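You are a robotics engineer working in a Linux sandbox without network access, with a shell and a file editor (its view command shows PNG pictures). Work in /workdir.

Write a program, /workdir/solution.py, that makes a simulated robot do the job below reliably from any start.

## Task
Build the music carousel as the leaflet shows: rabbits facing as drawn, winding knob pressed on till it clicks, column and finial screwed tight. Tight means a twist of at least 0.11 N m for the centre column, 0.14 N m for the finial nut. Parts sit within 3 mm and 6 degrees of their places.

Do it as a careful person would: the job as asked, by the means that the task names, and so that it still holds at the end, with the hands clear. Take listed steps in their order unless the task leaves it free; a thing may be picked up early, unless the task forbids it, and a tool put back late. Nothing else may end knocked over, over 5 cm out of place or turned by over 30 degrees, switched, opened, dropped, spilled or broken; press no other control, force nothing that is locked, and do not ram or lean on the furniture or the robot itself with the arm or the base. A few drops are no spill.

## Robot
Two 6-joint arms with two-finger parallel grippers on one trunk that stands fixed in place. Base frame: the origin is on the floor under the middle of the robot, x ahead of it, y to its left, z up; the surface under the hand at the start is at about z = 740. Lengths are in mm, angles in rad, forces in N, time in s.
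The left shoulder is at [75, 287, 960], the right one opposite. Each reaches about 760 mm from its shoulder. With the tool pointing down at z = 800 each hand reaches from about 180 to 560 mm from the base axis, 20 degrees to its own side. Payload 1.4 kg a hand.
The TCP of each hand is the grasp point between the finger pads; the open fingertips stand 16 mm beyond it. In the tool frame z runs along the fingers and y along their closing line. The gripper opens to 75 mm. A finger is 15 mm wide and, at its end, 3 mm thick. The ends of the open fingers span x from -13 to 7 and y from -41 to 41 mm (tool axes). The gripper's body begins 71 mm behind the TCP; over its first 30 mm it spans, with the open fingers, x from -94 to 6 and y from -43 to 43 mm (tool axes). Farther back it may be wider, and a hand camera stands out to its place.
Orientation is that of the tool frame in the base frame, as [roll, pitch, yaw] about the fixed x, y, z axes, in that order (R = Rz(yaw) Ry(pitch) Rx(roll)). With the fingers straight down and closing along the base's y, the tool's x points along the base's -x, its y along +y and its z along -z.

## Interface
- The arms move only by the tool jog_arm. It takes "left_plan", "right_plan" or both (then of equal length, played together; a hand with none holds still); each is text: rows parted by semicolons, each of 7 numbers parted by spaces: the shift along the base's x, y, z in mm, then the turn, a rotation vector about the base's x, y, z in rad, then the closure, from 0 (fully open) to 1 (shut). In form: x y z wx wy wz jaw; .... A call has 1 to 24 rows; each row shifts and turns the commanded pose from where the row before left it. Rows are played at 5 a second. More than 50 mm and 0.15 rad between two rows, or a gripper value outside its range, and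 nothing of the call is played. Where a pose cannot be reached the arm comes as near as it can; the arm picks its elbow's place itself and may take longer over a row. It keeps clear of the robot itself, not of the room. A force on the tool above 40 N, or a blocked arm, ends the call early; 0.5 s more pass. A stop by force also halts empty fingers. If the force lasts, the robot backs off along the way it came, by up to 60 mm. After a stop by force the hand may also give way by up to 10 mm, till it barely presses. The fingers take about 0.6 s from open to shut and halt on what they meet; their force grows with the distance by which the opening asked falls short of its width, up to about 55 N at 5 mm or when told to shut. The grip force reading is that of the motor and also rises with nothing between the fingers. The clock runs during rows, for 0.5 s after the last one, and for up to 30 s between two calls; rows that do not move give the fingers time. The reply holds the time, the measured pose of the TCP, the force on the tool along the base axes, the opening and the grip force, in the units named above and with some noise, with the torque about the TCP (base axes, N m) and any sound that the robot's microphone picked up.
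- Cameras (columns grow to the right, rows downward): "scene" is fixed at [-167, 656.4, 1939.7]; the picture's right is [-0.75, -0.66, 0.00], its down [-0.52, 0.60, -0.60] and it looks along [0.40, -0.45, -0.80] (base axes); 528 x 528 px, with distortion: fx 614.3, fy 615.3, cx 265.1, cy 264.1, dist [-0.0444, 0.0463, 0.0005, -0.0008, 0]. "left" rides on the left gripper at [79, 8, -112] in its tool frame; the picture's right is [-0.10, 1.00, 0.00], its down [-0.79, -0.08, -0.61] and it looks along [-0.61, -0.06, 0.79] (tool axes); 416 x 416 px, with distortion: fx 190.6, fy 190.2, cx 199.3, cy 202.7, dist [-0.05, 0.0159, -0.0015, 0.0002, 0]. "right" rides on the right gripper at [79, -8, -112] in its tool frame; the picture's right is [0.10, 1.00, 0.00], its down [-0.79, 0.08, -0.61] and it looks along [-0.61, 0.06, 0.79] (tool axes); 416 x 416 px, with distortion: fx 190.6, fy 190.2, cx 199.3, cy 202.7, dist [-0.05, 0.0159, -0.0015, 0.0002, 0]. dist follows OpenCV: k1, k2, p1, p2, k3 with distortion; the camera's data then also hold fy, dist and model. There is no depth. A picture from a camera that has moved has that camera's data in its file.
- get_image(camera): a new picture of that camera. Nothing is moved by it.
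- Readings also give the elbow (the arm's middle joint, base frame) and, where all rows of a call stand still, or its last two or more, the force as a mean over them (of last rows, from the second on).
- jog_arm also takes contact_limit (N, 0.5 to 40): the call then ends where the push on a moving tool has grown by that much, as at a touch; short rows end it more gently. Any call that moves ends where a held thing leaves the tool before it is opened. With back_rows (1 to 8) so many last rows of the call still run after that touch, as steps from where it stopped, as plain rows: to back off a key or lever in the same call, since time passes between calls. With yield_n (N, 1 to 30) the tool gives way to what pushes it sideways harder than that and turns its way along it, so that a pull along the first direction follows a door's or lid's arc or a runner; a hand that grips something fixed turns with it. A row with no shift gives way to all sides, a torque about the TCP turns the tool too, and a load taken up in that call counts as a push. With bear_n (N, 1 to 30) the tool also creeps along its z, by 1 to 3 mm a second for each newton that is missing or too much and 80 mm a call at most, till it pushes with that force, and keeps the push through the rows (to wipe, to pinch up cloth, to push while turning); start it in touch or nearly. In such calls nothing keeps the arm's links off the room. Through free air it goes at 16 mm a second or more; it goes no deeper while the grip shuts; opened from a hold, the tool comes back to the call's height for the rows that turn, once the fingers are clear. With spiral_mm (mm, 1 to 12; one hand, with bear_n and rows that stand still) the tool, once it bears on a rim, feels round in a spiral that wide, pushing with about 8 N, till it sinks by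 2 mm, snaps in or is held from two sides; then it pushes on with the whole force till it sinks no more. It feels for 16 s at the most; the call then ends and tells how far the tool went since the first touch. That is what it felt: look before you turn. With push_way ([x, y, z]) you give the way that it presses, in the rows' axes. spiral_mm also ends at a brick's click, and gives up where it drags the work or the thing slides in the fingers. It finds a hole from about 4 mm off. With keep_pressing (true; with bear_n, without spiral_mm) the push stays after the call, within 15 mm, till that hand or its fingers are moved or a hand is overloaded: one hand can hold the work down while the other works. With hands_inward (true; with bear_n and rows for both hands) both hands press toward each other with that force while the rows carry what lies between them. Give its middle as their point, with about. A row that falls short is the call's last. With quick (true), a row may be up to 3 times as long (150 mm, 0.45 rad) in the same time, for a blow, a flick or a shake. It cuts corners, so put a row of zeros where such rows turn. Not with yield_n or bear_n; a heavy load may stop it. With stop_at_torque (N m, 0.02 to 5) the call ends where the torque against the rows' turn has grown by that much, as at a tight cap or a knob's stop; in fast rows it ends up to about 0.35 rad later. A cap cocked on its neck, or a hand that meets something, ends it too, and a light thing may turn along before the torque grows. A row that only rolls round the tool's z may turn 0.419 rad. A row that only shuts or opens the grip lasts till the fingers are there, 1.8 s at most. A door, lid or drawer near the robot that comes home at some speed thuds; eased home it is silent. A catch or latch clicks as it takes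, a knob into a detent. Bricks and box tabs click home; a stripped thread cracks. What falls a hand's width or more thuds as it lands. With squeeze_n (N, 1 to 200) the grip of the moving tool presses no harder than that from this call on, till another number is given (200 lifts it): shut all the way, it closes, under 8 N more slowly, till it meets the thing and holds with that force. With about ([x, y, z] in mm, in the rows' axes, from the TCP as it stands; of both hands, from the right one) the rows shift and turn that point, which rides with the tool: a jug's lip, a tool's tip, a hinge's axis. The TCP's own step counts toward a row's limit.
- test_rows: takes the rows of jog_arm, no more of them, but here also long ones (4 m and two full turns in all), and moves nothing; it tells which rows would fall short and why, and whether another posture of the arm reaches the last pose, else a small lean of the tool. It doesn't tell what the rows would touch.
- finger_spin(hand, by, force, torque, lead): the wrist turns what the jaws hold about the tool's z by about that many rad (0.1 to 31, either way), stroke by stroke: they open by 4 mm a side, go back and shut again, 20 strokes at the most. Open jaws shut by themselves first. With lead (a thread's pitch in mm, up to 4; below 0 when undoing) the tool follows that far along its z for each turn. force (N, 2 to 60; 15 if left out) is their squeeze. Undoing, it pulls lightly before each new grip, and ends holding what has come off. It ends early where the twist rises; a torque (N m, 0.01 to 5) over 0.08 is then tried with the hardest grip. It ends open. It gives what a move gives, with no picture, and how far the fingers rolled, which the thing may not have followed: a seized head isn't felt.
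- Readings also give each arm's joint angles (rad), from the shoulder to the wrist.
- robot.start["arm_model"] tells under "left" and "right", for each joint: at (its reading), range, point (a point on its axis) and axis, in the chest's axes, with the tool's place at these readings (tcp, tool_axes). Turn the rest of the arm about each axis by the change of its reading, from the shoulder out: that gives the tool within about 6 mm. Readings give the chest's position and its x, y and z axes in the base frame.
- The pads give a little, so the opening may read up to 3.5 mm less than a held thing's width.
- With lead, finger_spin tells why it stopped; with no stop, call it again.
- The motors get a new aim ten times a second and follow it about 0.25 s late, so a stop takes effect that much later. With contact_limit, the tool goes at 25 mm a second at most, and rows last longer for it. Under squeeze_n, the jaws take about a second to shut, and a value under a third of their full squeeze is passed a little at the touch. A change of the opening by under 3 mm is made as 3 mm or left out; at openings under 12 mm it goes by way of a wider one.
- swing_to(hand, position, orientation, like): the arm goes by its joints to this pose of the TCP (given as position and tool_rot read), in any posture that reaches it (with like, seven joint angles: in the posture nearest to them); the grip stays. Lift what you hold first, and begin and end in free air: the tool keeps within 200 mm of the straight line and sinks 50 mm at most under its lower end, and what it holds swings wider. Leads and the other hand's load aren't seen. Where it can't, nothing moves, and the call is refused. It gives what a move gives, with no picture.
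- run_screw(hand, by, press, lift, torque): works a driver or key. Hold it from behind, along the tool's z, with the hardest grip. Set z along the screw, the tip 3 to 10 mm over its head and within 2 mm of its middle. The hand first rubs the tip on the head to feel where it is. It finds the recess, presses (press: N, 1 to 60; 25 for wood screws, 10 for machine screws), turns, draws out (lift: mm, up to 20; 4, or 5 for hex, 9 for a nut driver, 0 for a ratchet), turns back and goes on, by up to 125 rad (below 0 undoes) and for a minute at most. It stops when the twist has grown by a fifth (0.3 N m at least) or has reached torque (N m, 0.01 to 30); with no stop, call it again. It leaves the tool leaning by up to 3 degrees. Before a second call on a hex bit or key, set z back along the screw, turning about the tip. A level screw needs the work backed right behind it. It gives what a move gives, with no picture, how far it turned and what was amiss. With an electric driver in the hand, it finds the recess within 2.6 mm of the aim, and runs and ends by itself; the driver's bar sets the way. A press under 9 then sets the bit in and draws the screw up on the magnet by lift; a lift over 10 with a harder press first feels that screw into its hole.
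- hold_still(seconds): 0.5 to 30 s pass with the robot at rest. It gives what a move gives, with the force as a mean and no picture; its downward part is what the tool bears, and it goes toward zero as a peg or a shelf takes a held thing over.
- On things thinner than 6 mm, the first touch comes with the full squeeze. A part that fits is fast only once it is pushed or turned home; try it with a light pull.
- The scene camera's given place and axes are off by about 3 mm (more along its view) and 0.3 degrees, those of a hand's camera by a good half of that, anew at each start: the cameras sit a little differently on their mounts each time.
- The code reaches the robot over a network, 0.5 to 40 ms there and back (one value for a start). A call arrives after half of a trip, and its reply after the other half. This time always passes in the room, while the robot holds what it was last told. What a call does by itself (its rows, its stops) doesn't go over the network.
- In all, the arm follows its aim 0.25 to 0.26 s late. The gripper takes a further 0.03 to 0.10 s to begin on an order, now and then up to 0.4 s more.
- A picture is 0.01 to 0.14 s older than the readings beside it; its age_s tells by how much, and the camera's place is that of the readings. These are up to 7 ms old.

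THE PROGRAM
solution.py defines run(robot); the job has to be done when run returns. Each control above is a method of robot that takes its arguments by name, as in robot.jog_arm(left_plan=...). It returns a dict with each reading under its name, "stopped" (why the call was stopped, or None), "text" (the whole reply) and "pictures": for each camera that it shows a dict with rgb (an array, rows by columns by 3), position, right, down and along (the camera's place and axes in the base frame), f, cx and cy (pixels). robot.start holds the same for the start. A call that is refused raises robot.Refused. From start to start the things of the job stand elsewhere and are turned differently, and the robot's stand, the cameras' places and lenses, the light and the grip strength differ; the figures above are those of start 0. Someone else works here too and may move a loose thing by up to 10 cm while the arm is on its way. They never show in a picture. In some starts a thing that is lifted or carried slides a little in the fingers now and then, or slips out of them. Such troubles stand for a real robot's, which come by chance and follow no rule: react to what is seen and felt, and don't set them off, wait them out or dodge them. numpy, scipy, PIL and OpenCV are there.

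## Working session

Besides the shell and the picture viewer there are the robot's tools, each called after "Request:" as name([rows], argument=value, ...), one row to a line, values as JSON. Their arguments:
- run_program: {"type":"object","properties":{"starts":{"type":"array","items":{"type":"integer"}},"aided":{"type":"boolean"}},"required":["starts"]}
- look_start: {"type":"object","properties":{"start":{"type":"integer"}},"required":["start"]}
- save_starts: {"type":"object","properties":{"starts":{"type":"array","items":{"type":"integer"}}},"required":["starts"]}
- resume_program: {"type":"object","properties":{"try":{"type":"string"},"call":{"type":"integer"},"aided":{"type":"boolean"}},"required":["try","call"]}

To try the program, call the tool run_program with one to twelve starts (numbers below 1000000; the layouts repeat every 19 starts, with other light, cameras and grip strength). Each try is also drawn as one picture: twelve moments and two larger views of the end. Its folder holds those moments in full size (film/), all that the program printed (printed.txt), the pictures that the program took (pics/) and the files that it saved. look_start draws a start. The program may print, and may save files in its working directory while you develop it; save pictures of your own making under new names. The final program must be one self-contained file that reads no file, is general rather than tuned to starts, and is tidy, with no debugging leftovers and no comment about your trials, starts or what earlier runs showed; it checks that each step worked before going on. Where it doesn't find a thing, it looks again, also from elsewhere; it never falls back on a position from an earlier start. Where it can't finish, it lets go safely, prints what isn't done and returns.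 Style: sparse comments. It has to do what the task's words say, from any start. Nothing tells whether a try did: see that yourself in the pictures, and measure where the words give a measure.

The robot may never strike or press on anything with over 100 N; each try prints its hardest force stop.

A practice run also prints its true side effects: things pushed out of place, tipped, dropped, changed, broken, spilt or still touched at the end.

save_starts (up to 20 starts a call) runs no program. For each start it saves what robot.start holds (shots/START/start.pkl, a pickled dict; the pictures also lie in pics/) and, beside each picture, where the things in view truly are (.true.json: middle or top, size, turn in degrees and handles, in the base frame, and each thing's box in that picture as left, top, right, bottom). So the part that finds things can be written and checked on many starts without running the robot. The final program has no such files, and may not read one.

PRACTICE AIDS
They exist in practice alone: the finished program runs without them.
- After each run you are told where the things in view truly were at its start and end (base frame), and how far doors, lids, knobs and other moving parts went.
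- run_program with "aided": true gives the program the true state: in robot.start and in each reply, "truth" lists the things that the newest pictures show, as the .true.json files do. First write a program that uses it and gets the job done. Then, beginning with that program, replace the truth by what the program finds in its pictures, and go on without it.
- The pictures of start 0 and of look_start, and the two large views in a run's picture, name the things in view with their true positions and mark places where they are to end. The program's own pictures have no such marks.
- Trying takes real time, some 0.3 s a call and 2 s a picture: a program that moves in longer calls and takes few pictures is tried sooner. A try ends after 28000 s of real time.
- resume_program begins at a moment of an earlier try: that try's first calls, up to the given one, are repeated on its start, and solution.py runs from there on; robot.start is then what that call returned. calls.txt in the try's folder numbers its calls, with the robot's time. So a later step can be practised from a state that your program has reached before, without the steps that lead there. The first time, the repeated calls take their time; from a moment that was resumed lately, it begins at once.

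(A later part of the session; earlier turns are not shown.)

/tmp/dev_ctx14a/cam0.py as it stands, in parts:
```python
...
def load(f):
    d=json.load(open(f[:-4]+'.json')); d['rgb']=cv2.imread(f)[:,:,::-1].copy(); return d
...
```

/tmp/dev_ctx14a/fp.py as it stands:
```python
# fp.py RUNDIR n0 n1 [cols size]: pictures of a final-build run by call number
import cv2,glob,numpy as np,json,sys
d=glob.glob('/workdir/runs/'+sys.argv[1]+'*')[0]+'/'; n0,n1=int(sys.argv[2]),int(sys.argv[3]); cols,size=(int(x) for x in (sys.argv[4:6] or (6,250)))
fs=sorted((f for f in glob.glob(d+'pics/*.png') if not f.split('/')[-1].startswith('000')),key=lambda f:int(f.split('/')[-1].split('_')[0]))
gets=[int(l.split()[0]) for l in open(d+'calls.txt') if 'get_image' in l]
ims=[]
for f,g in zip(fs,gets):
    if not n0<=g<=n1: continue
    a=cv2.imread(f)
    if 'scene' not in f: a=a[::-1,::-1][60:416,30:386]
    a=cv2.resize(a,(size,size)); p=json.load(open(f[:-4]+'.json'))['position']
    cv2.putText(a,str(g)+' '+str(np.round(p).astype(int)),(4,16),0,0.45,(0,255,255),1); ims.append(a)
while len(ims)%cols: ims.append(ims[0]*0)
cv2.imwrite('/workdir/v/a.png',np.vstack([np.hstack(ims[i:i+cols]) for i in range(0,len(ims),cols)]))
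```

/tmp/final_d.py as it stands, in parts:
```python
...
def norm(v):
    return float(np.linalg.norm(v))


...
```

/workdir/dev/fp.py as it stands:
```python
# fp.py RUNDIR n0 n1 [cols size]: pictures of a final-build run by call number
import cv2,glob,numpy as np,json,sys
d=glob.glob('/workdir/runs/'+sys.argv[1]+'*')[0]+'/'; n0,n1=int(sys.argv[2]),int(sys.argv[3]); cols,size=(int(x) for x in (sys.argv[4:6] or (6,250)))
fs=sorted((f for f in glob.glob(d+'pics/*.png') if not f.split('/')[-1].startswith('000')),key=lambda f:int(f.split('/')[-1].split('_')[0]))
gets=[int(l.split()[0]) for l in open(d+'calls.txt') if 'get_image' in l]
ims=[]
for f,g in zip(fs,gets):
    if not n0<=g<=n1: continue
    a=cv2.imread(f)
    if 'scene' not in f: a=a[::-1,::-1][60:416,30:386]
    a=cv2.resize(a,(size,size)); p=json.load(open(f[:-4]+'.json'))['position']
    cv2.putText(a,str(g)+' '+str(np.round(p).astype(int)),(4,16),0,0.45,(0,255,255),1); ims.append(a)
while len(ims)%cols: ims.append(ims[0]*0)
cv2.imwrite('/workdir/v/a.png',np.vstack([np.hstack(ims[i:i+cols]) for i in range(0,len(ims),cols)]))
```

View /workdir/v/s205.png

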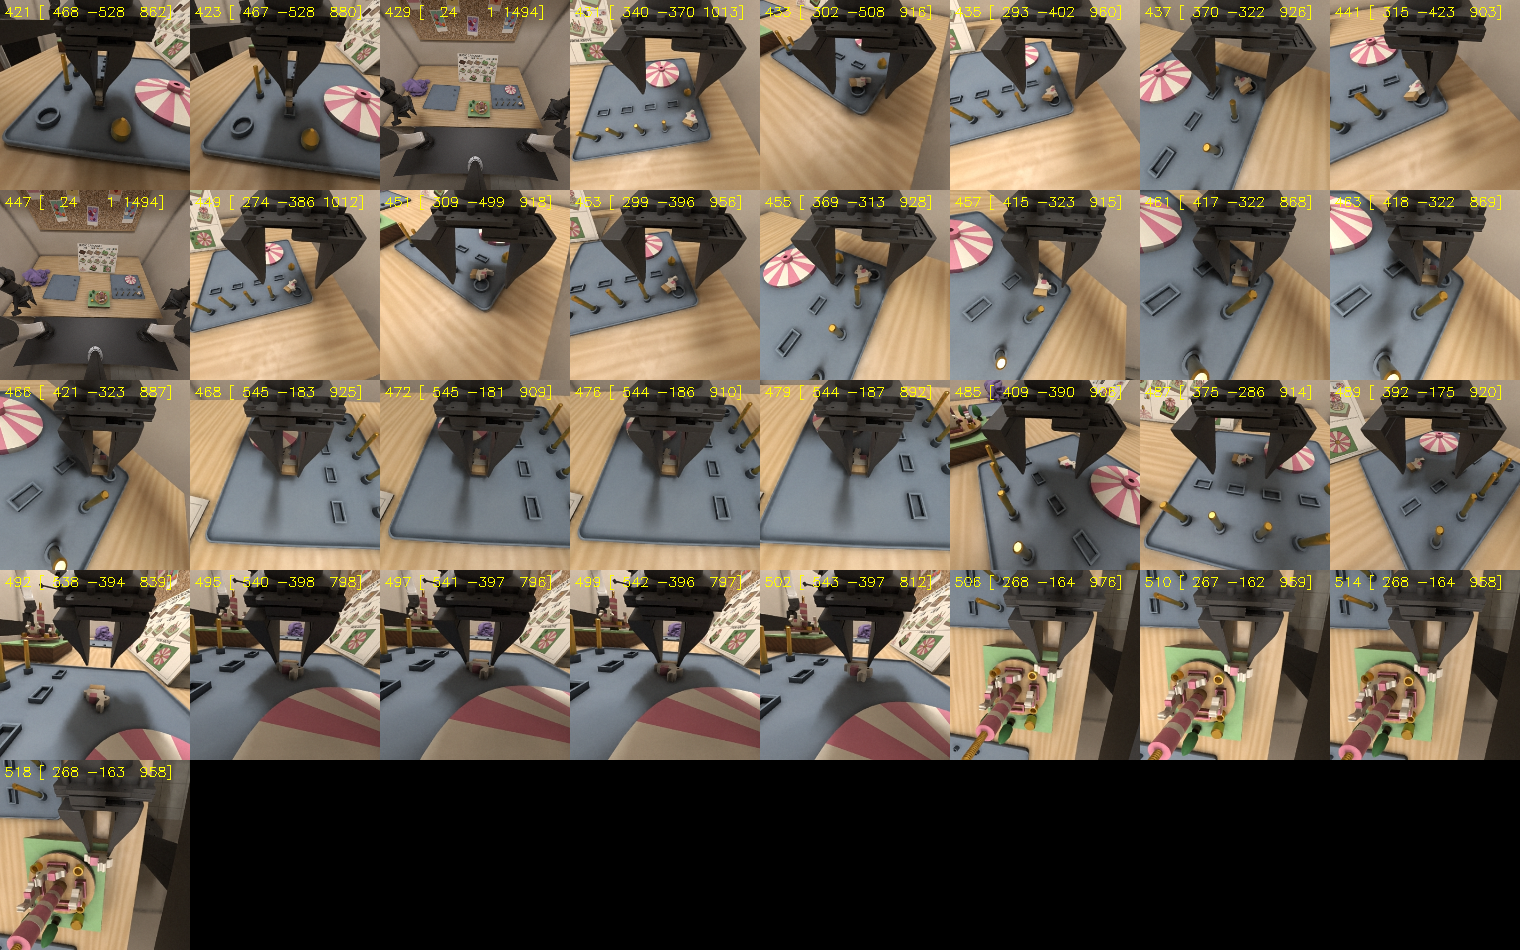

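View /workdir/v/b.png

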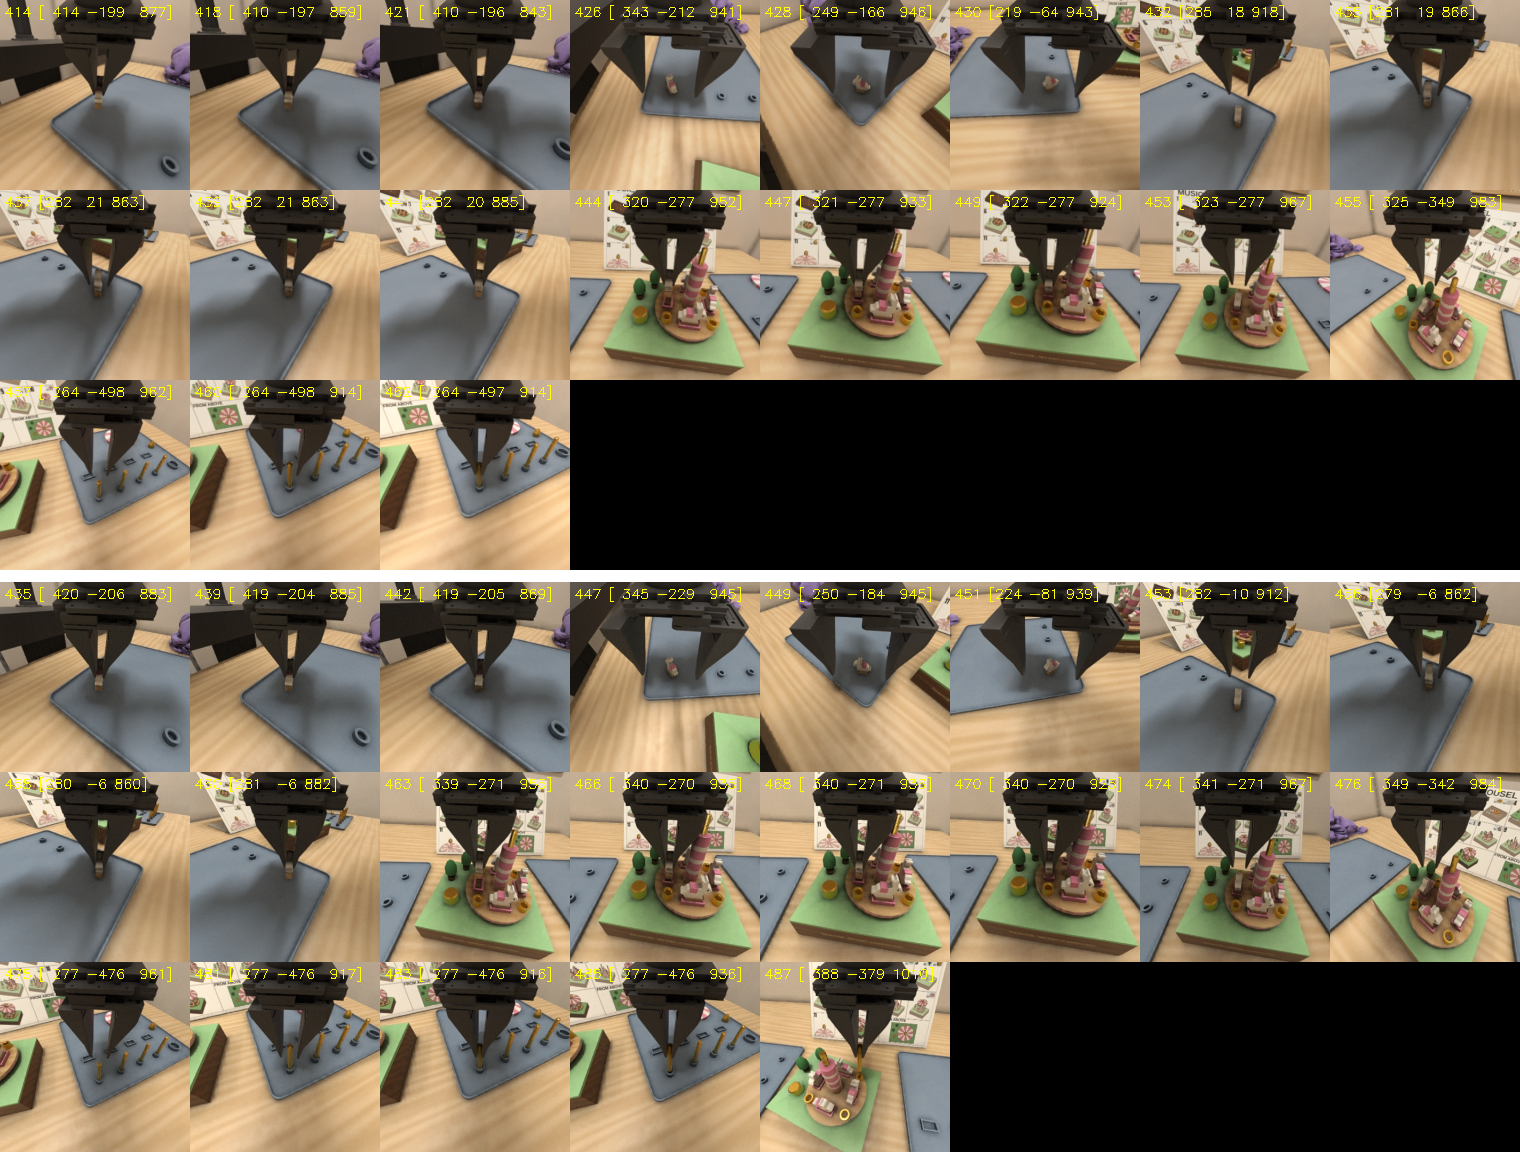

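```bash
cd /workdir && python - <<'E'
import cv2,glob,numpy as np,json
for s in range(203,215):
    d=f'runs/048_start{s}/'
    fs=sorted((f for f in glob.glob(d+'pics/*.png') if not f.split('/')[-1].startswith('000')),key=lambda f:int(f.split('/')[-1].split('_')[0]))
    gets=[int(l.split()[0]) for l in open(d+'calls.txt') if 'get_image' in l]
    holds=[int(l.split()[0]) for l in open(d+'calls.txt') if 'hold_still' in l]
    print(s,'scene',[g for f,g in zip(fs,gets) if 'scene' in f],'holds',holds, 'last', gets[-8:])
E
sed -n 1870,2035p solution.py
```

```text
203 scene [3, 756] holds [258, 259, 260, 313, 314, 315, 614, 615, 616, 732, 733, 734, 737, 738, 739, 742, 743, 744, 747, 748, 749] last [697, 706, 715, 717, 726, 728, 753, 756]
204 scene [4, 818] holds [300, 301, 302, 366, 367, 368, 371, 372, 373, 667, 668, 669, 800, 801, 802, 805, 806, 807, 810, 811, 812] last [768, 770, 779, 782, 793, 796, 816, 818]
205 scene [3, 429, 447, 915] holds [268, 269, 270, 317, 318, 319, 322, 323, 324, 777, 778, 779, 892, 893, 894, 897, 898, 899, 902, 903, 904, 907, 908, 909] last [847, 857, 866, 870, 879, 888, 913, 915]
206 scene [3, 783] holds [262, 263, 264, 316, 317, 318, 642, 643, 644, 759, 760, 761, 764, 765, 766, 769, 770, 771, 774, 775, 776] last [722, 726, 734, 744, 747, 755, 780, 783]
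207 scene [3, 785] holds [280, 281, 282, 336, 337, 338, 648, 649, 650, 762, 763, 764, 767, 768, 769, 772, 773, 774, 777, 778, 779] last [717, 726, 735, 746, 755, 758, 783, 785]
208 scene [3, 81, 789] holds [310, 311, 312, 364, 365, 366, 369, 370, 371, 656, 657, 658, 766, 767, 768, 771, 772, 773, 776, 777, 778, 781, 782, 783] last [721, 730, 734, 744, 753, 762, 787, 789]
209 scene [4, 771] holds [274, 275, 276, 331, 332, 333, 624, 625, 626, 748, 749, 750, 753, 754, 755, 758, 759, 760, 763, 764, 765] last [708, 717, 721, 730, 734, 744, 769, 771]
210 scene [4, 836] holds [293, 294, 295, 350, 351, 352, 355, 356, 357, 360, 361, 362, 365, 366, 367, 648, 649, 650, 767, 768, 769, 772, 773, 774, 777, 778, 779, 782, 783, 784, 788, 789, 790, 793, 794, 795, 798, 799, 800, 803, 804, 805, 817, 818, 819, 822, 823, 824, 827, 828, 829] last [743, 751, 760, 763, 811, 813, 833, 836]
211 scene [3, 802] holds [259, 260, 261, 308, 309, 310, 313, 314, 315, 659, 660, 661, 784, 785, 786, 789, 790, 791, 794, 795, 796] last [748, 757, 759, 769, 771, 780, 800, 802]
212 scene [3, 48, 778] holds [277, 278, 279, 332, 333, 334, 337, 338, 339, 638, 639, 640, 755, 756, 757, 760, 761, 762, 765, 766, 767, 770, 771, 772] last [721, 730, 732, 741, 743, 751, 776, 778]
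213 scene [3, 810] holds [280, 281, 282, 337, 338, 339, 342, 343, 344, 673, 674, 675, 792, 793, 794, 797, 798, 799, 802, 803, 804] last [762, 764, 773, 775, 784, 788, 808, 810]
214 scene [3, 27, 769] holds [301, 302, 303, 356, 357, 358, 361, 362, 363, 640, 641, 642, 751, 752, 753, 756, 757, 758, 761, 762, 763] last [710, 718, 727, 736, 745, 747, 767, 769]
    def let_stand(self, part, way):
        self.set_free(way.arm, way.seat)
        way.arm.line(above(way.arm.pose(), 45), 9)
        if not self.sighted(part, [part.pose()]):
            raise Trouble(f"the {part.kind} hasn't stayed where it was put")

    def set_free(self, arm, seat):
        self.release(arm, seat.parent, seat.local, spread(2, 0.5, 1, 4))

    def back_off(self, arm):
        """Lifts a hand away. What it still holds goes back to where it came from."""
        arm.touching = False
        if arm.held is self.case:
            self.set_down_case(arm)
        elif arm.held:
            arm.line(above(arm.pose(), 15), 5)
            origin = self.origins[arm.held]
            self.hover(arm, origin, 32)
            try:
                self.insert(arm, origin, 13, 5)
            finally:
                if arm.held:
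                    self.set_free(arm, origin)
        elif arm.jaw == 1:
            arm.grip(arm.opening + 10)
        if self.world.clearance(apply(arm.pose(), gripper_points(arm.opening))) < 30:
            arm.line(above(arm.pose(), 50), 9)

    def sighted(self, part, guesses):
        """Views the place of the first guess from three sides, and tells whether the part was found there."""
        was, (middle, radius), comparisons = part.pose(), part.shape.ball, []
        spot = apply(guesses[0], middle)
        arm = self.nearest(spot)
        self.world.put(part, None, guesses[0], np.zeros(6))
        self.ready(arm, spot)
        self.open_wide(arm)
        for turn in (0.85, 0, -0.85):
            self.travel(arm, self.viewpoint(arm, spot, turn, 0, spot[2] + 35 + max(0.9 * radius, 25)))
            comparisons.append(Comparison(self.look(arm, part), arm, part))
        guesses = guesses + [T for c in comparisons for T in c.guesses(guesses[:1])]
        T = identify(self.world, part, comparisons, [T for T in guesses if norm(apply(T, middle) - spot) < 45])
        if T is None:
            self.world.put(part, None, was, np.zeros(6))
        else:
            self.world.rest(part, T, spread(1, 1, 1, 2))
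        return T is not None

    def seek(self, part):
        """Looks for a part: where it was last and where it came from, then farther and farther off."""
        places = [part.pose(), self.origins.get(part, part).pose()]
        ys = [body.pose()[1, 3] for body in self.bodies]
        left, right = max(ys) + 190, min(ys) - 190
        near = [T[:3, 3] for T in places]
        far = [np.array([x, y, TABLE]) for x in (290, 430, 560) for y in np.arange(right + 60, left - 30, 150)]
        far = sorted((spot for spot in far if abs(spot[1]) < self.ends[self.nearest(spot).hand] - 100),
                     key=lambda spot: sum(norm(spot - place) for place in near))
        self.world.put(part, None, at(), np.zeros(6))
        middle, refuted = part.shape.ball[0], []
        for turn, spot in [(turn, spot) for turn in (0, 0.7) for spot in near] + [(0, spot) for spot in far]:
            arm = self.nearest(spot)
            for _ in range(3):
                self.ready(arm, spot)
                self.open_wide(arm)
                self.travel(arm, self.viewpoint(arm, spot, turn, 0, 900))
                view = self.look(arm)
                guesses = [T for T in Comparison(view, arm, part).guesses(places)
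                           if right < T[1, 3] < left and all(norm(apply(T, middle) - p) > 25 for p in refuted)]
                if not guesses:
                    break
                if self.sighted(part, guesses):
                    return
                refuted.append(apply(guesses[0], middle))
        self.world.put(part, None, places[0], np.zeros(6))
        raise Lost(f"the {part.kind} can't be found")

    def undone(self, case):
        """Views the carousel from three sides, and gives the steps of the figures that are no longer on it."""
        spot, found = case.pose()[:3, 3], {}
        arm = self.nearest(spot)
        self.ready(arm, spot)
        self.open_wide(arm)
        for turn in (0.85, 0, -0.85):
            self.travel(arm, self.viewpoint(arm, spot, turn, 0, 910))
            view = self.look(arm)
            for part in self.parts["tree"] + self.parts["rabbit"] + self.parts["pole"]:
                if part.shown > 12:
                    found[part] = found.get(part) or shows(view, arm, part)
        return [step for step in self.steps() if not found.get(step[1], True)]

    def recover(self, part):
        """Frees the hands, and finds the case, the trays and the part anew."""
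        for arm in self.arms:
            self.back_off(arm)
        view = self.overview()
        for body in self.bodies:
            self.world.observe(view, self.scene, self.world.family(body))
            shown, seen = self.world.matched(body)
            if seen < 0.4 * shown + 10:
                self.find(body, view, [])
        if part is not self.case:
            self.seek(part)

    def attempt(self, step, part, *place):
        searches = 0
        for tries in range(8):
            try:
                if tries:
                    self.recover(part)
                return step(part, *place)
            except Exception as trouble:
                searches += isinstance(trouble, Lost)
                if tries == 7 or searches == 3:
                    raise

    def withdraw(self):
        """Puts back what a hand holds, or else lets go of it where it is, and takes the hands away."""
        for arm in self.lowest_first():
            for move in (self.back_off, self.let_go, self.park):
                try:
                    move(arm)
                except Exception as trouble:
                    print(f"While the hands were being freed: {trouble}.")

    def let_go(self, arm):
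        if arm.held:
            room = self.world.clearance(apply(arm.held.pose(), arm.held.shape.outline), [arm.held])
            arm.line(above(arm.pose(), -max(room - 3, 0)), 4)
            self.release(arm, None, arm.held.pose(), np.zeros(6))
            arm.line(above(arm.pose(), 50), 9)

    def steps(self):
        P = self.parts
        case, deck, table, canopy = self.case, P["deck"][0], P["turntable"][0], P["canopy"][0]
        yield self.draw_case, case
        yield self.mount, P["movement"][0], case, at(*SHAFT, 8)
        yield self.mount, P["large gear"][0], case, at(*SPINDLE, 26)
        yield self.mount, P["small gear"][0], case, at(*PIN, 26)
        yield self.mount, deck, case, at(0, 0, 38)
        for tree, place in zip(P["tree"], TREES):
            yield self.mount, tree, deck, at(*place, 11)
        yield self.mount, P["knob"][0], deck, at(*SHAFT, 14)
        yield self.mount, table, deck, at(*SPINDLE, 22)
        yield self.screw_on, P["column"][0], deck, at(*SPINDLE, 44)
        for rabbit, saddle in zip(P["rabbit"], SADDLES):
            yield self.mount, rabbit, table, saddle @ pose(rot([4 * DEG, 0, 0]), [0, 0, 6])
        for pole, socket in zip(P["pole"], SOCKETS):
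            yield self.mount, pole, table, socket @ at(z=6)
        yield self.mount, canopy, deck, at(*SPINDLE, 92, 3 * DEG)  # the finial drags it back as it comes tight
        yield self.screw_on, P["finial"][0], canopy, at(z=41.5)


def run(robot):
    job = Job(robot)
    steps, inspected = list(job.steps()), False
    try:
        job.survey()
        while steps:
            if steps[0][1].kind == "canopy" and not inspected:
                steps, inspected = job.attempt(job.undone, job.case) + steps, True
            job.attempt(*steps[0])
            steps.pop(0)
        job.overview()
        print("The carousel is built.")
    except Exception as trouble:
        print(f"Stopped: {trouble}. Not done: {', '.join(part.kind for _, part, *_ in steps) or 'parking'}.")
        job.withdraw()
```

```bash
cd /workdir && python dev/fp.py 048_start208 40 112 8 190 && cp v/a.png v/s208.png && python dev/fp.py 048_start212 20 70 8 190 && cp v/a.png v/s212.png && python dev/fp.py 048_start214 1 45 8 190 && cp v/a.png v/s214.png && python - <<'E'
import cv2,numpy as np
ims=[cv2.imread(f'/workdir/v/s{s}.png') for s in (208,212,214)]
bar=np.full((12,ims[0].shape[1],3),255,np.uint8)
cv2.imwrite('/workdir/v/b.png',np.vstack([ims[0],bar,ims[1],bar,ims[2]]))
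E
grep -n "def screw_on" -A75 solution.py
```

```text
1714:    def screw_on(self, part, parent, local):
1715-        now = inv(parent.pose()) @ part.pose()
1716-        off = now[:3, 3] - local[:3, 3]
1717-        if norm(off[:2]) < 2.5 and -9 < off[2] < 2.5 and lean(now) < 7 * DEG:
1718-            self.world.put(part, parent, above(local, off[2]), spread(0.5, 1, 0.5))
1719-        else:
1720-            self.mount(part, parent, local)
1721-        self.tighten(part)
1722-
1723-    def tighten(self, part):
1724-        """Turns a part clockwise, stroke by stroke, till the fingers slip on it at more than the twist asked for."""
1725-        width, floor = HOLDS[part.kind][0], {"column": 50, "finial": 3.5}[part.kind]
1726-        arm = self.nearest(part.pose()[:3, 3])
1727-        self.ready(arm, part.pose()[:3, 3])
1728-        heading = np.arctan2(*(part.pose()[:3, 3] - base_of(arm))[1::-1])
1729-        squeeze, idle = 30, None
1730-
1731-        def grasp(turn, height=0.0):
1732-            return pose(tool_axes(heading - turn, 0), apply(part.pose(), [0, 0, floor + TIP + height]))
1733-
1734-        def stroke(a, b, push=0.0):
1735-            load = np.array([0, 0, -push, 0, 0, 0])
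1736-            turns = np.linspace(a, b, int(abs(b - a) / 0.143) + 2)[1:]
1737-            return [(reach(arm.hand, grasp(turn), PADS), load) for turn in turns]
1738-        arm.jaw = 1 - (width + 14) / 75
1739-        self.travel(arm, grasp(-1.65, 45))
1740-        for _ in range(20):
1741-            self.align(arm, lambda: grasp(-1.65), PADS, 1.3, 2)
1742-            arm.grip(0, squeeze)
1743-            if abs(arm.opening - width + 1) > 3:
1744-                raise Trouble(f"the {part.kind} isn't between the fingers")
1745-            arm.touching, turn = True, -1.65
1746-            while turn < 1.3:
1747-                free = arm.follow(stroke(turn, 1.6, 1), 1, stop_at_torque=0.17)
1748-                turn = wrap(heading - heading_of(arm.pose()))
1749-                if idle is None:
1750-                    idle = np.clip(arm.twist(), 0.03, 0.08)
1751-                if free and arm.reply[arm.hand + "_moment"][2] < idle + 0.08:
1752-                    break
1753-                for _ in range(4):
1754-                    arm.follow(stroke(turn, turn + 0.05) + stroke(turn + 0.05, turn + 0.1))
1755-                    turn, twist = turn + 0.1, arm.twist()
1756-                    if twist > idle + 0.02 + 1.15 * TIGHT[part.kind]:
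1757-                        arm.relax()
1758-                        arm.grip(width + 14)
1759-                        arm.line(above(arm.pose(), 45), 9)
1760-                        self.world.loosen(self.case, spread(2, yaw=3))
1761-                        self.look(arm)
1762-                        return
1763-                    if twist < idle + 0.05:
1764-                        break
1765-                    squeeze += 9
1766-                    arm.grip(0, squeeze)
1767-            arm.relax()
1768-            arm.grip(width + 14)
1769-            self.world.loosen(part, spread(0.1, 0.7, 0.3))
1770-            arm.follow(stroke(turn, -1.65))
1771-        raise Trouble(f"the {part.kind} doesn't come tight")
1772-
1773-    # -------- putting things right
1774-
1775-    def free_spots(self, part):
1776-        """The free pieces of the trays, the handiest first."""
1777-        disc = np.array([(u * np.cos(a), u * np.sin(a), 12) for a in np.arange(16) * np.pi / 8
1778-                         for u in np.linspace(5, part.shape.ball[1] + 8, 5)])
1779-        spots = [(tray, at(x, y, 5)) for tray in self.bodies[1:] for x in range(-100, 101, 25)
1780-                 for y in range(-90, 91, 30)]
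1781-
1782-        def effort(tray, spot):
1783-            places = (tray.pose() @ spot)[:3, 3], part.pose()[:3, 3]
1784-            return min(sum(norm((place - base_of(arm))[:2]) for place in places) for arm in self.arms)
1785-        found = []
1786-        for tray, spot in sorted(spots, key=lambda s: effort(*s)):
1787-            if (all(other is not tray or norm(U - spot) > 60 for other, U in found) and len(found) < 5
1788-                    and self.world.clearance(apply(tray.pose() @ spot, disc), [part]) > 5):
1789-                found.append((tray, spot))
```

View /workdir/v/b.png

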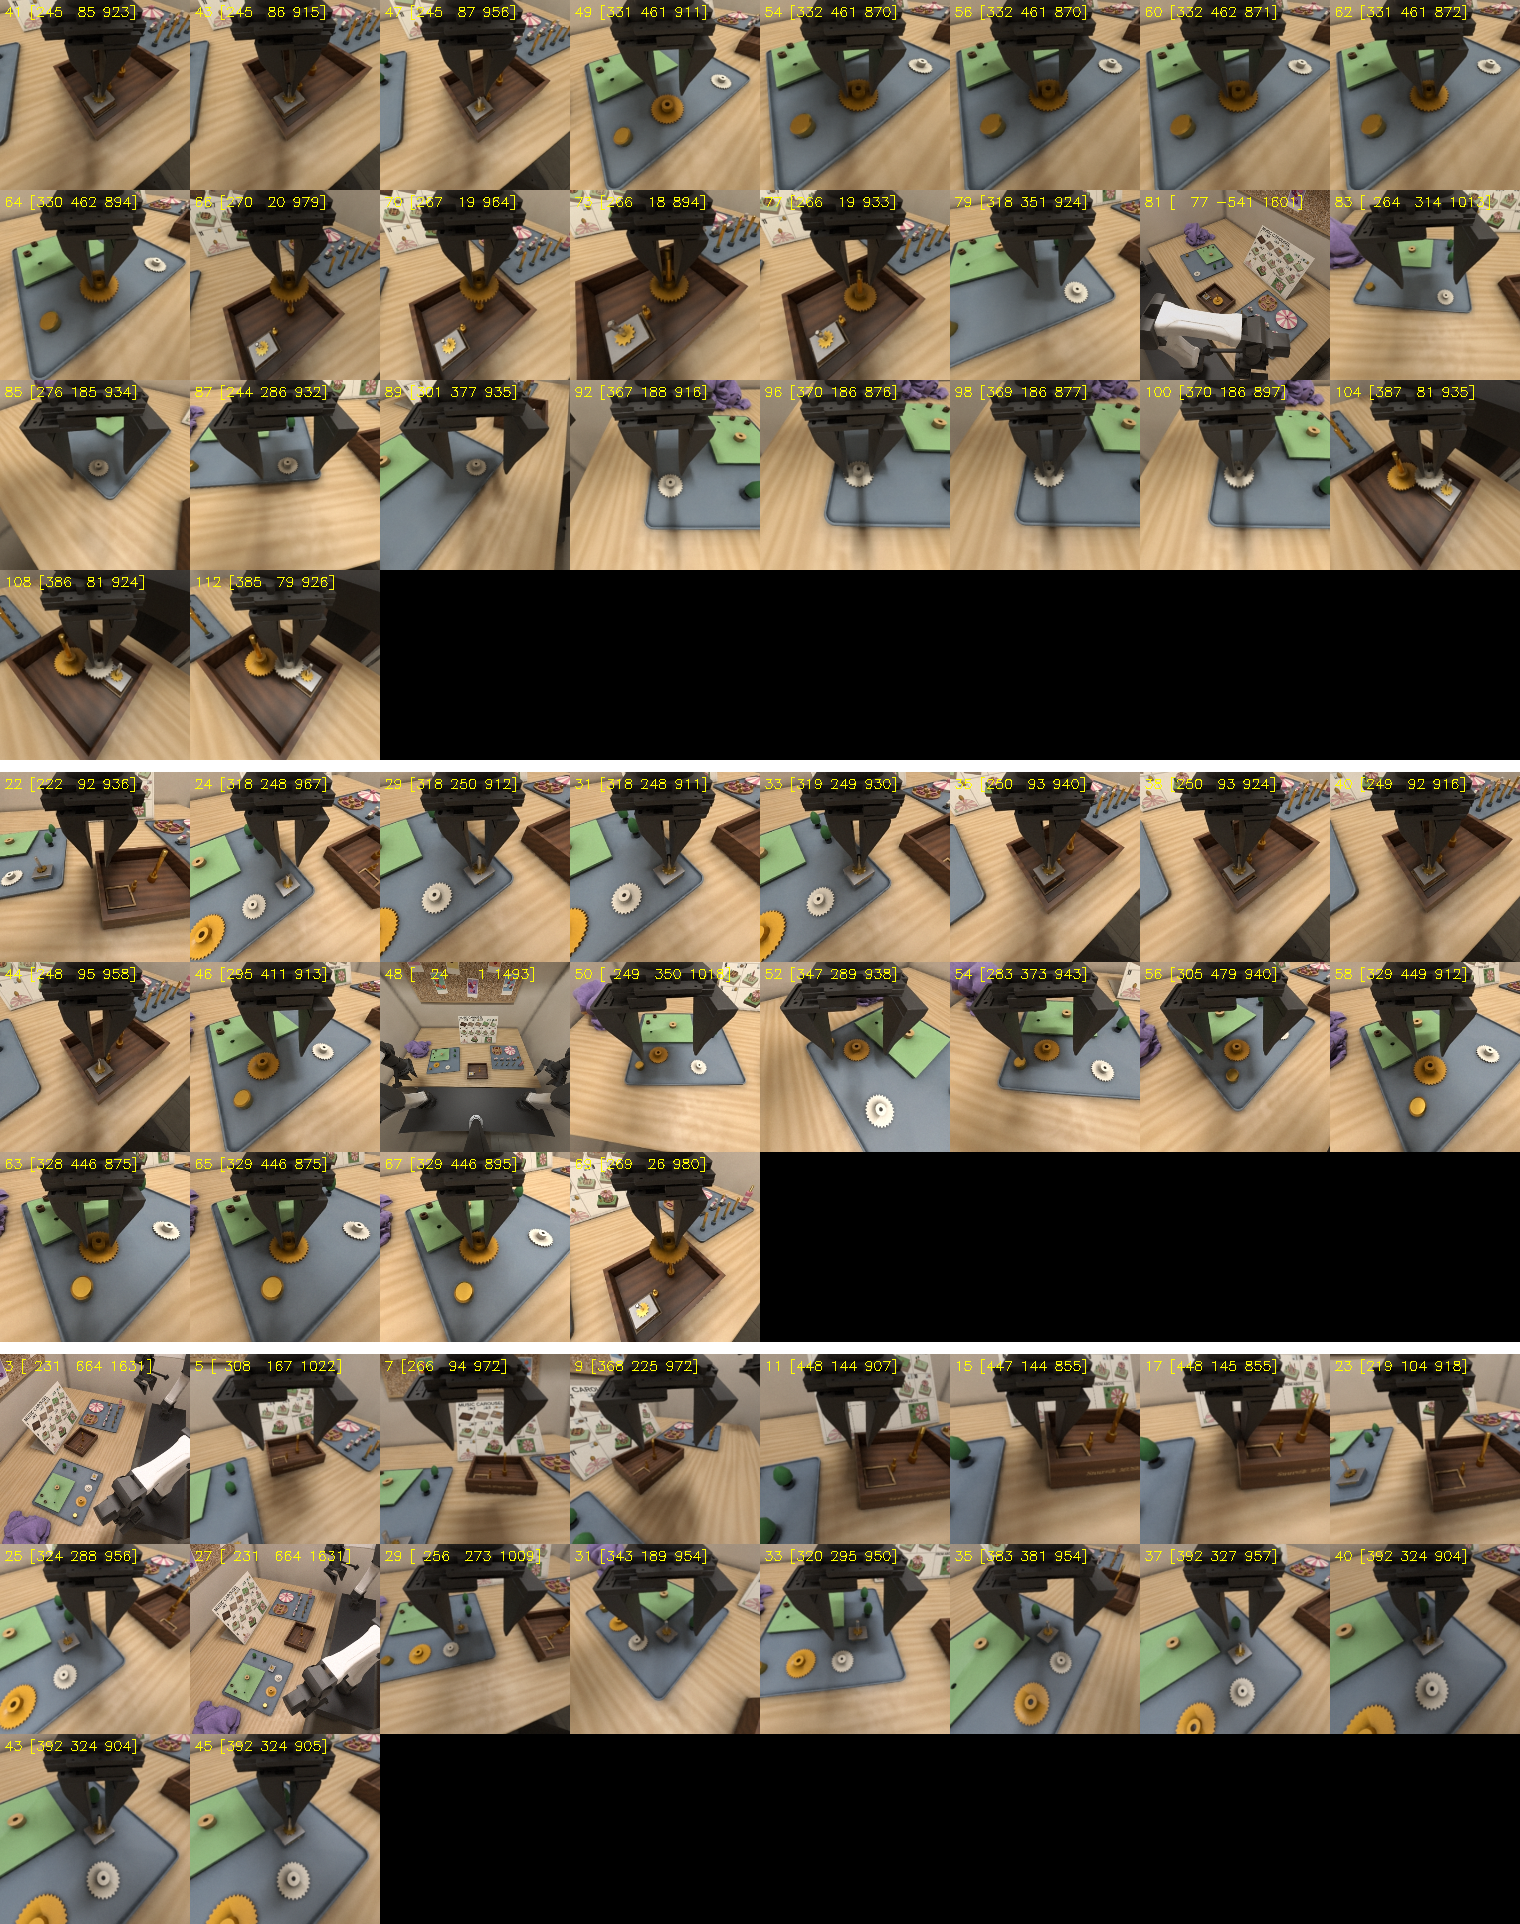

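```bash
cd /workdir && python - <<'E'
import cv2,glob,numpy as np,json
rows=[]
for s in range(203,215):
    d=f'runs/048_start{s}/'
    fs=sorted((f for f in glob.glob(d+'pics/*.png') if not f.split('/')[-1].startswith('000')),key=lambda f:int(f.split('/')[-1].split('_')[0]))
    gets=[int(l.split()[0]) for l in open(d+'calls.txt') if 'get_image' in l]
    holds=[int(l.split()[0]) for l in open(d+'calls.txt') if 'hold_still' in l]
    # the inspection: three pictures two calls apart, from high up, before the canopy is fetched
    J=[json.load(open(f[:-4]+'.json')) for f in fs]
    mid=[h for h in holds if h>550][0]
    idx=[i for i in range(2,len(gets)) if gets[i]<mid and gets[i]-gets[i-1]<=3 and gets[i-1]-gets[i-2]<=3 and all(J[k]['position'][2]>1005 for k in (i,i-1,i-2)) and np.linalg.norm(np.subtract(J[i]['position'],J[i-2]['position']))>100]
    i=idx[-1]
    ims=[]
    for k in (i-1,i,len(fs)-2):
        a=cv2.imread(fs[k])[::-1,::-1]
        a=a[110:330,100:320] if k!=len(fs)-2 else a[130:390,80:340]
        a=cv2.resize(a,(270,270),interpolation=cv2.INTER_CUBIC)
        a=(255*(a/255.)**0.75).astype(np.uint8)
        cv2.putText(a,f'{s} call {gets[k]}',(4,16),0,0.5,(0,255,255),1); ims.append(a)
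    rows.append(np.hstack(ims))
cv2.imwrite('v/b.png',np.vstack([np.hstack(rows[i:i+2]) for i in range(0,12,2)]))
E
```

```text
(no output)
```

View /workdir/v/b.png

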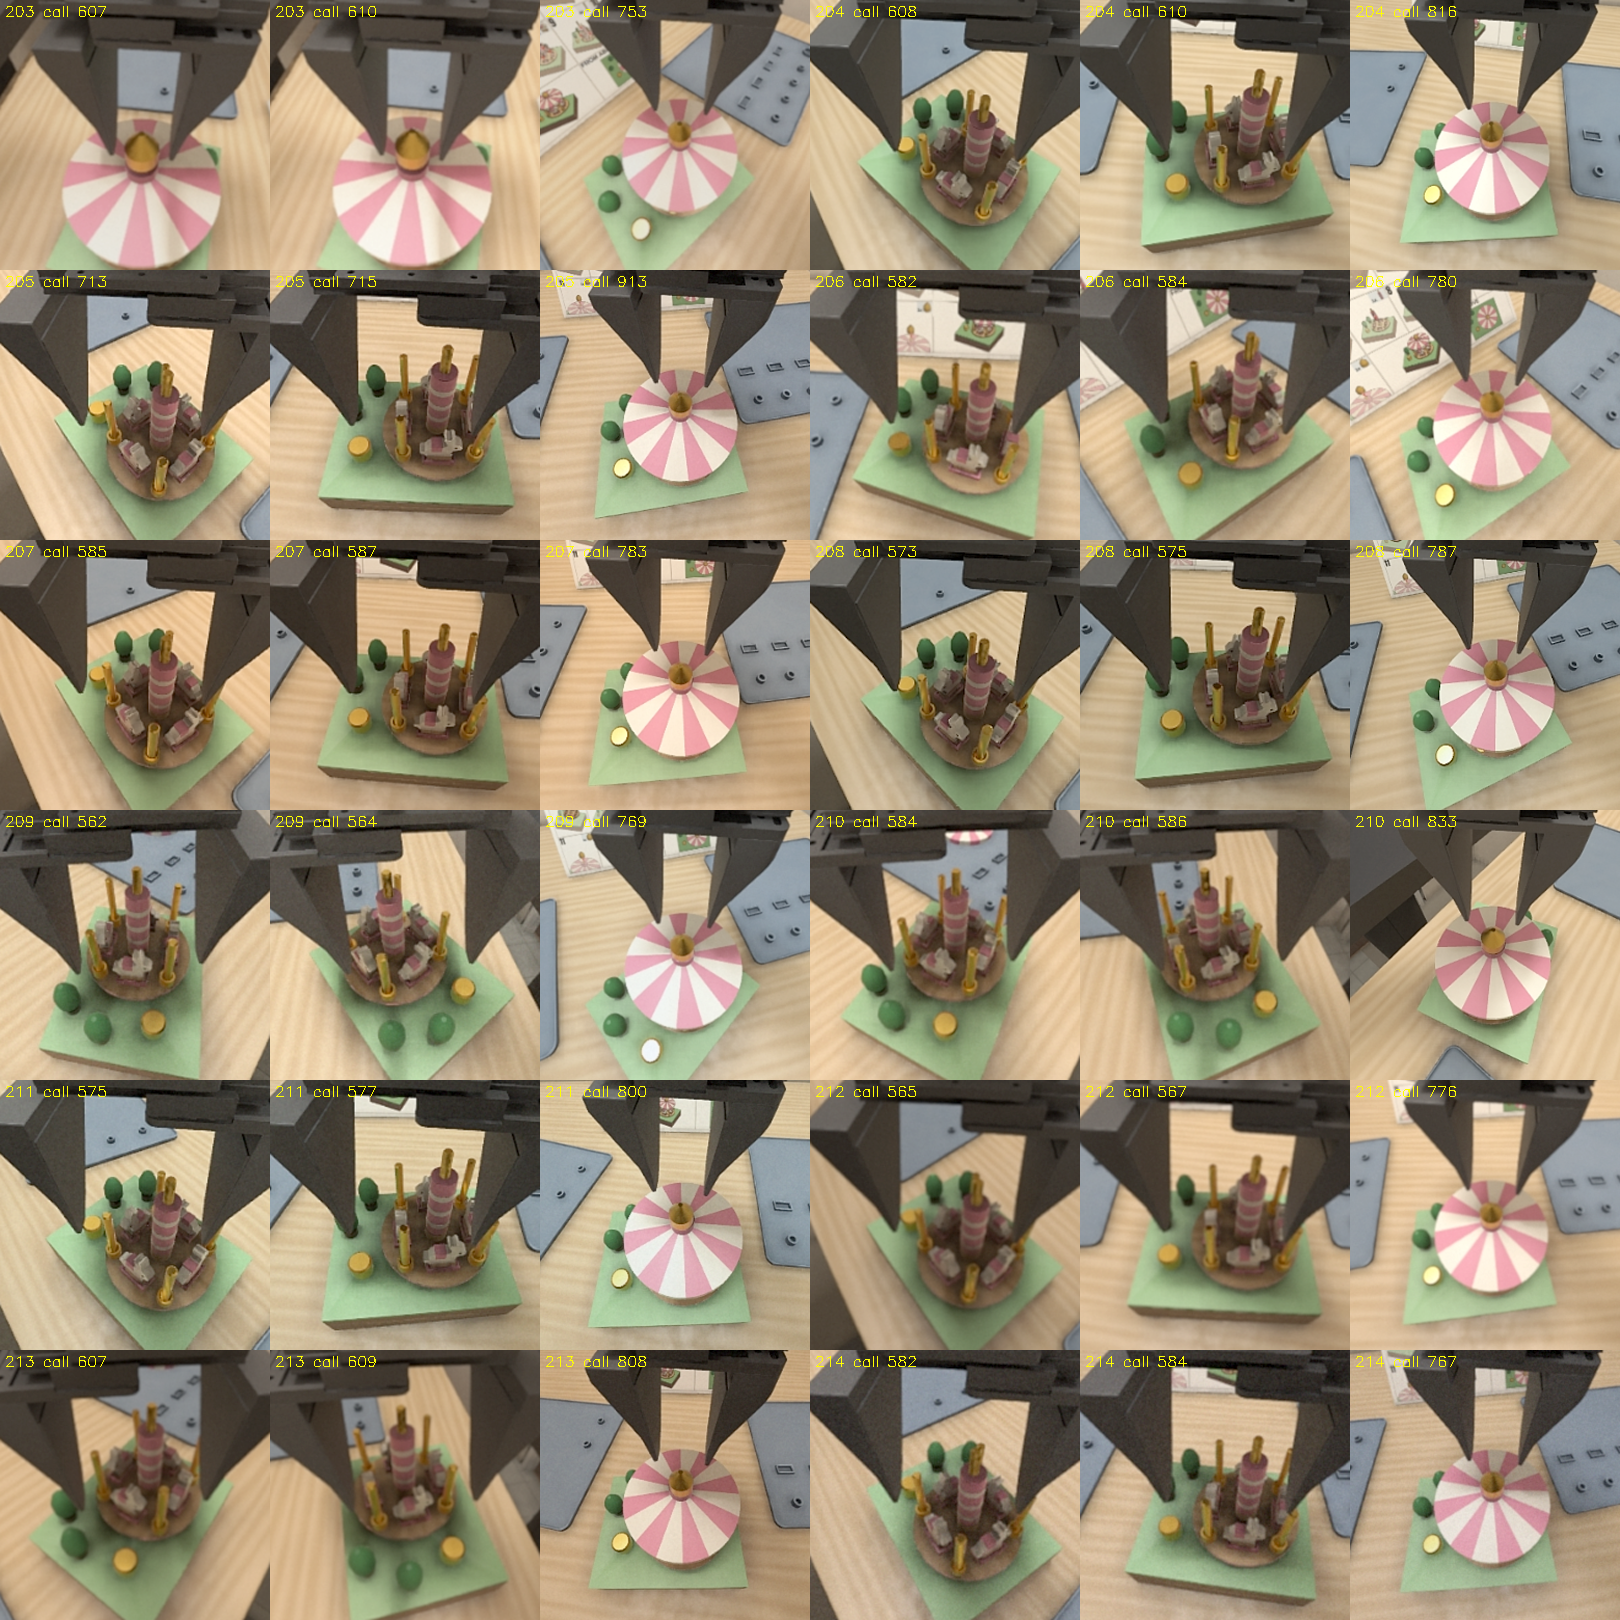

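```bash
cd /workdir && python dev/fp.py 048_start203 535 572 5 320; cmp solution.py runs/048_start203/solution.py && echo "solution.py is the one that ran"
```

```text
solution.py is the one that ran
```

View /workdir/v/a.png

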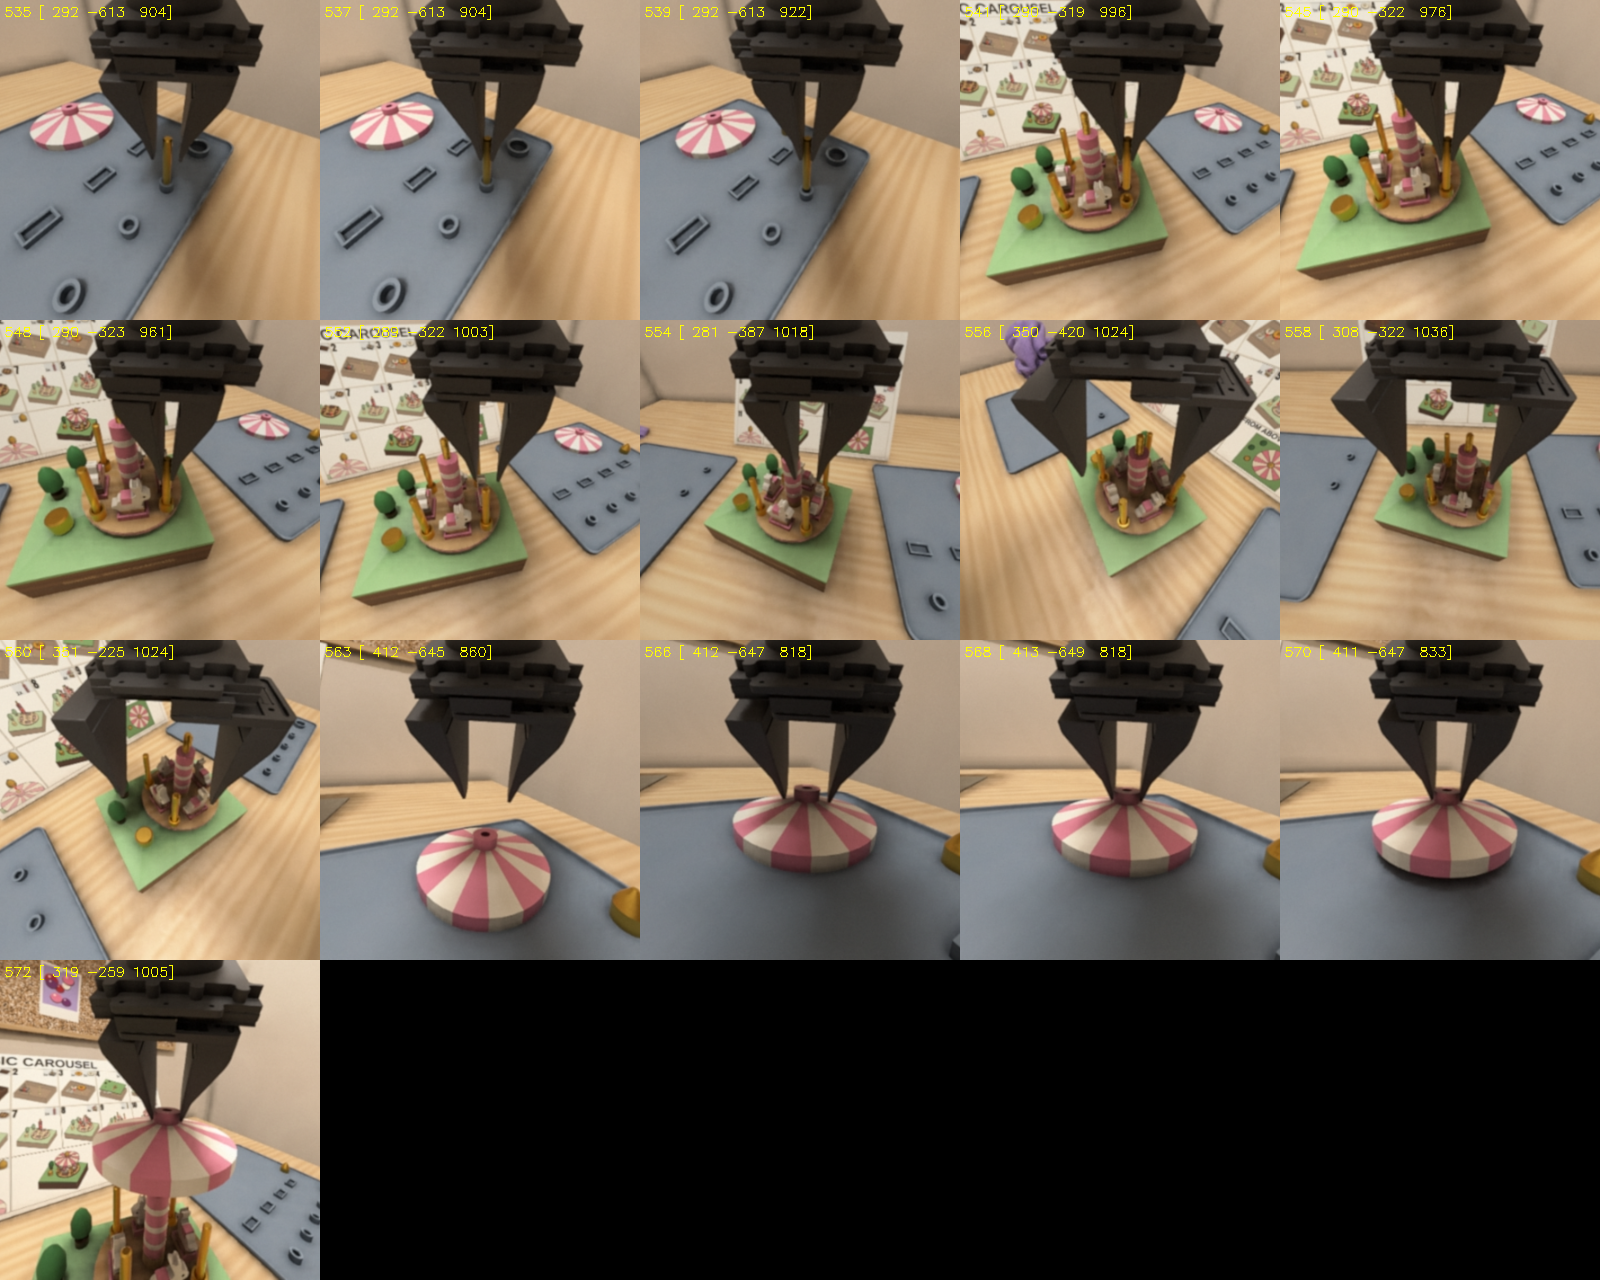

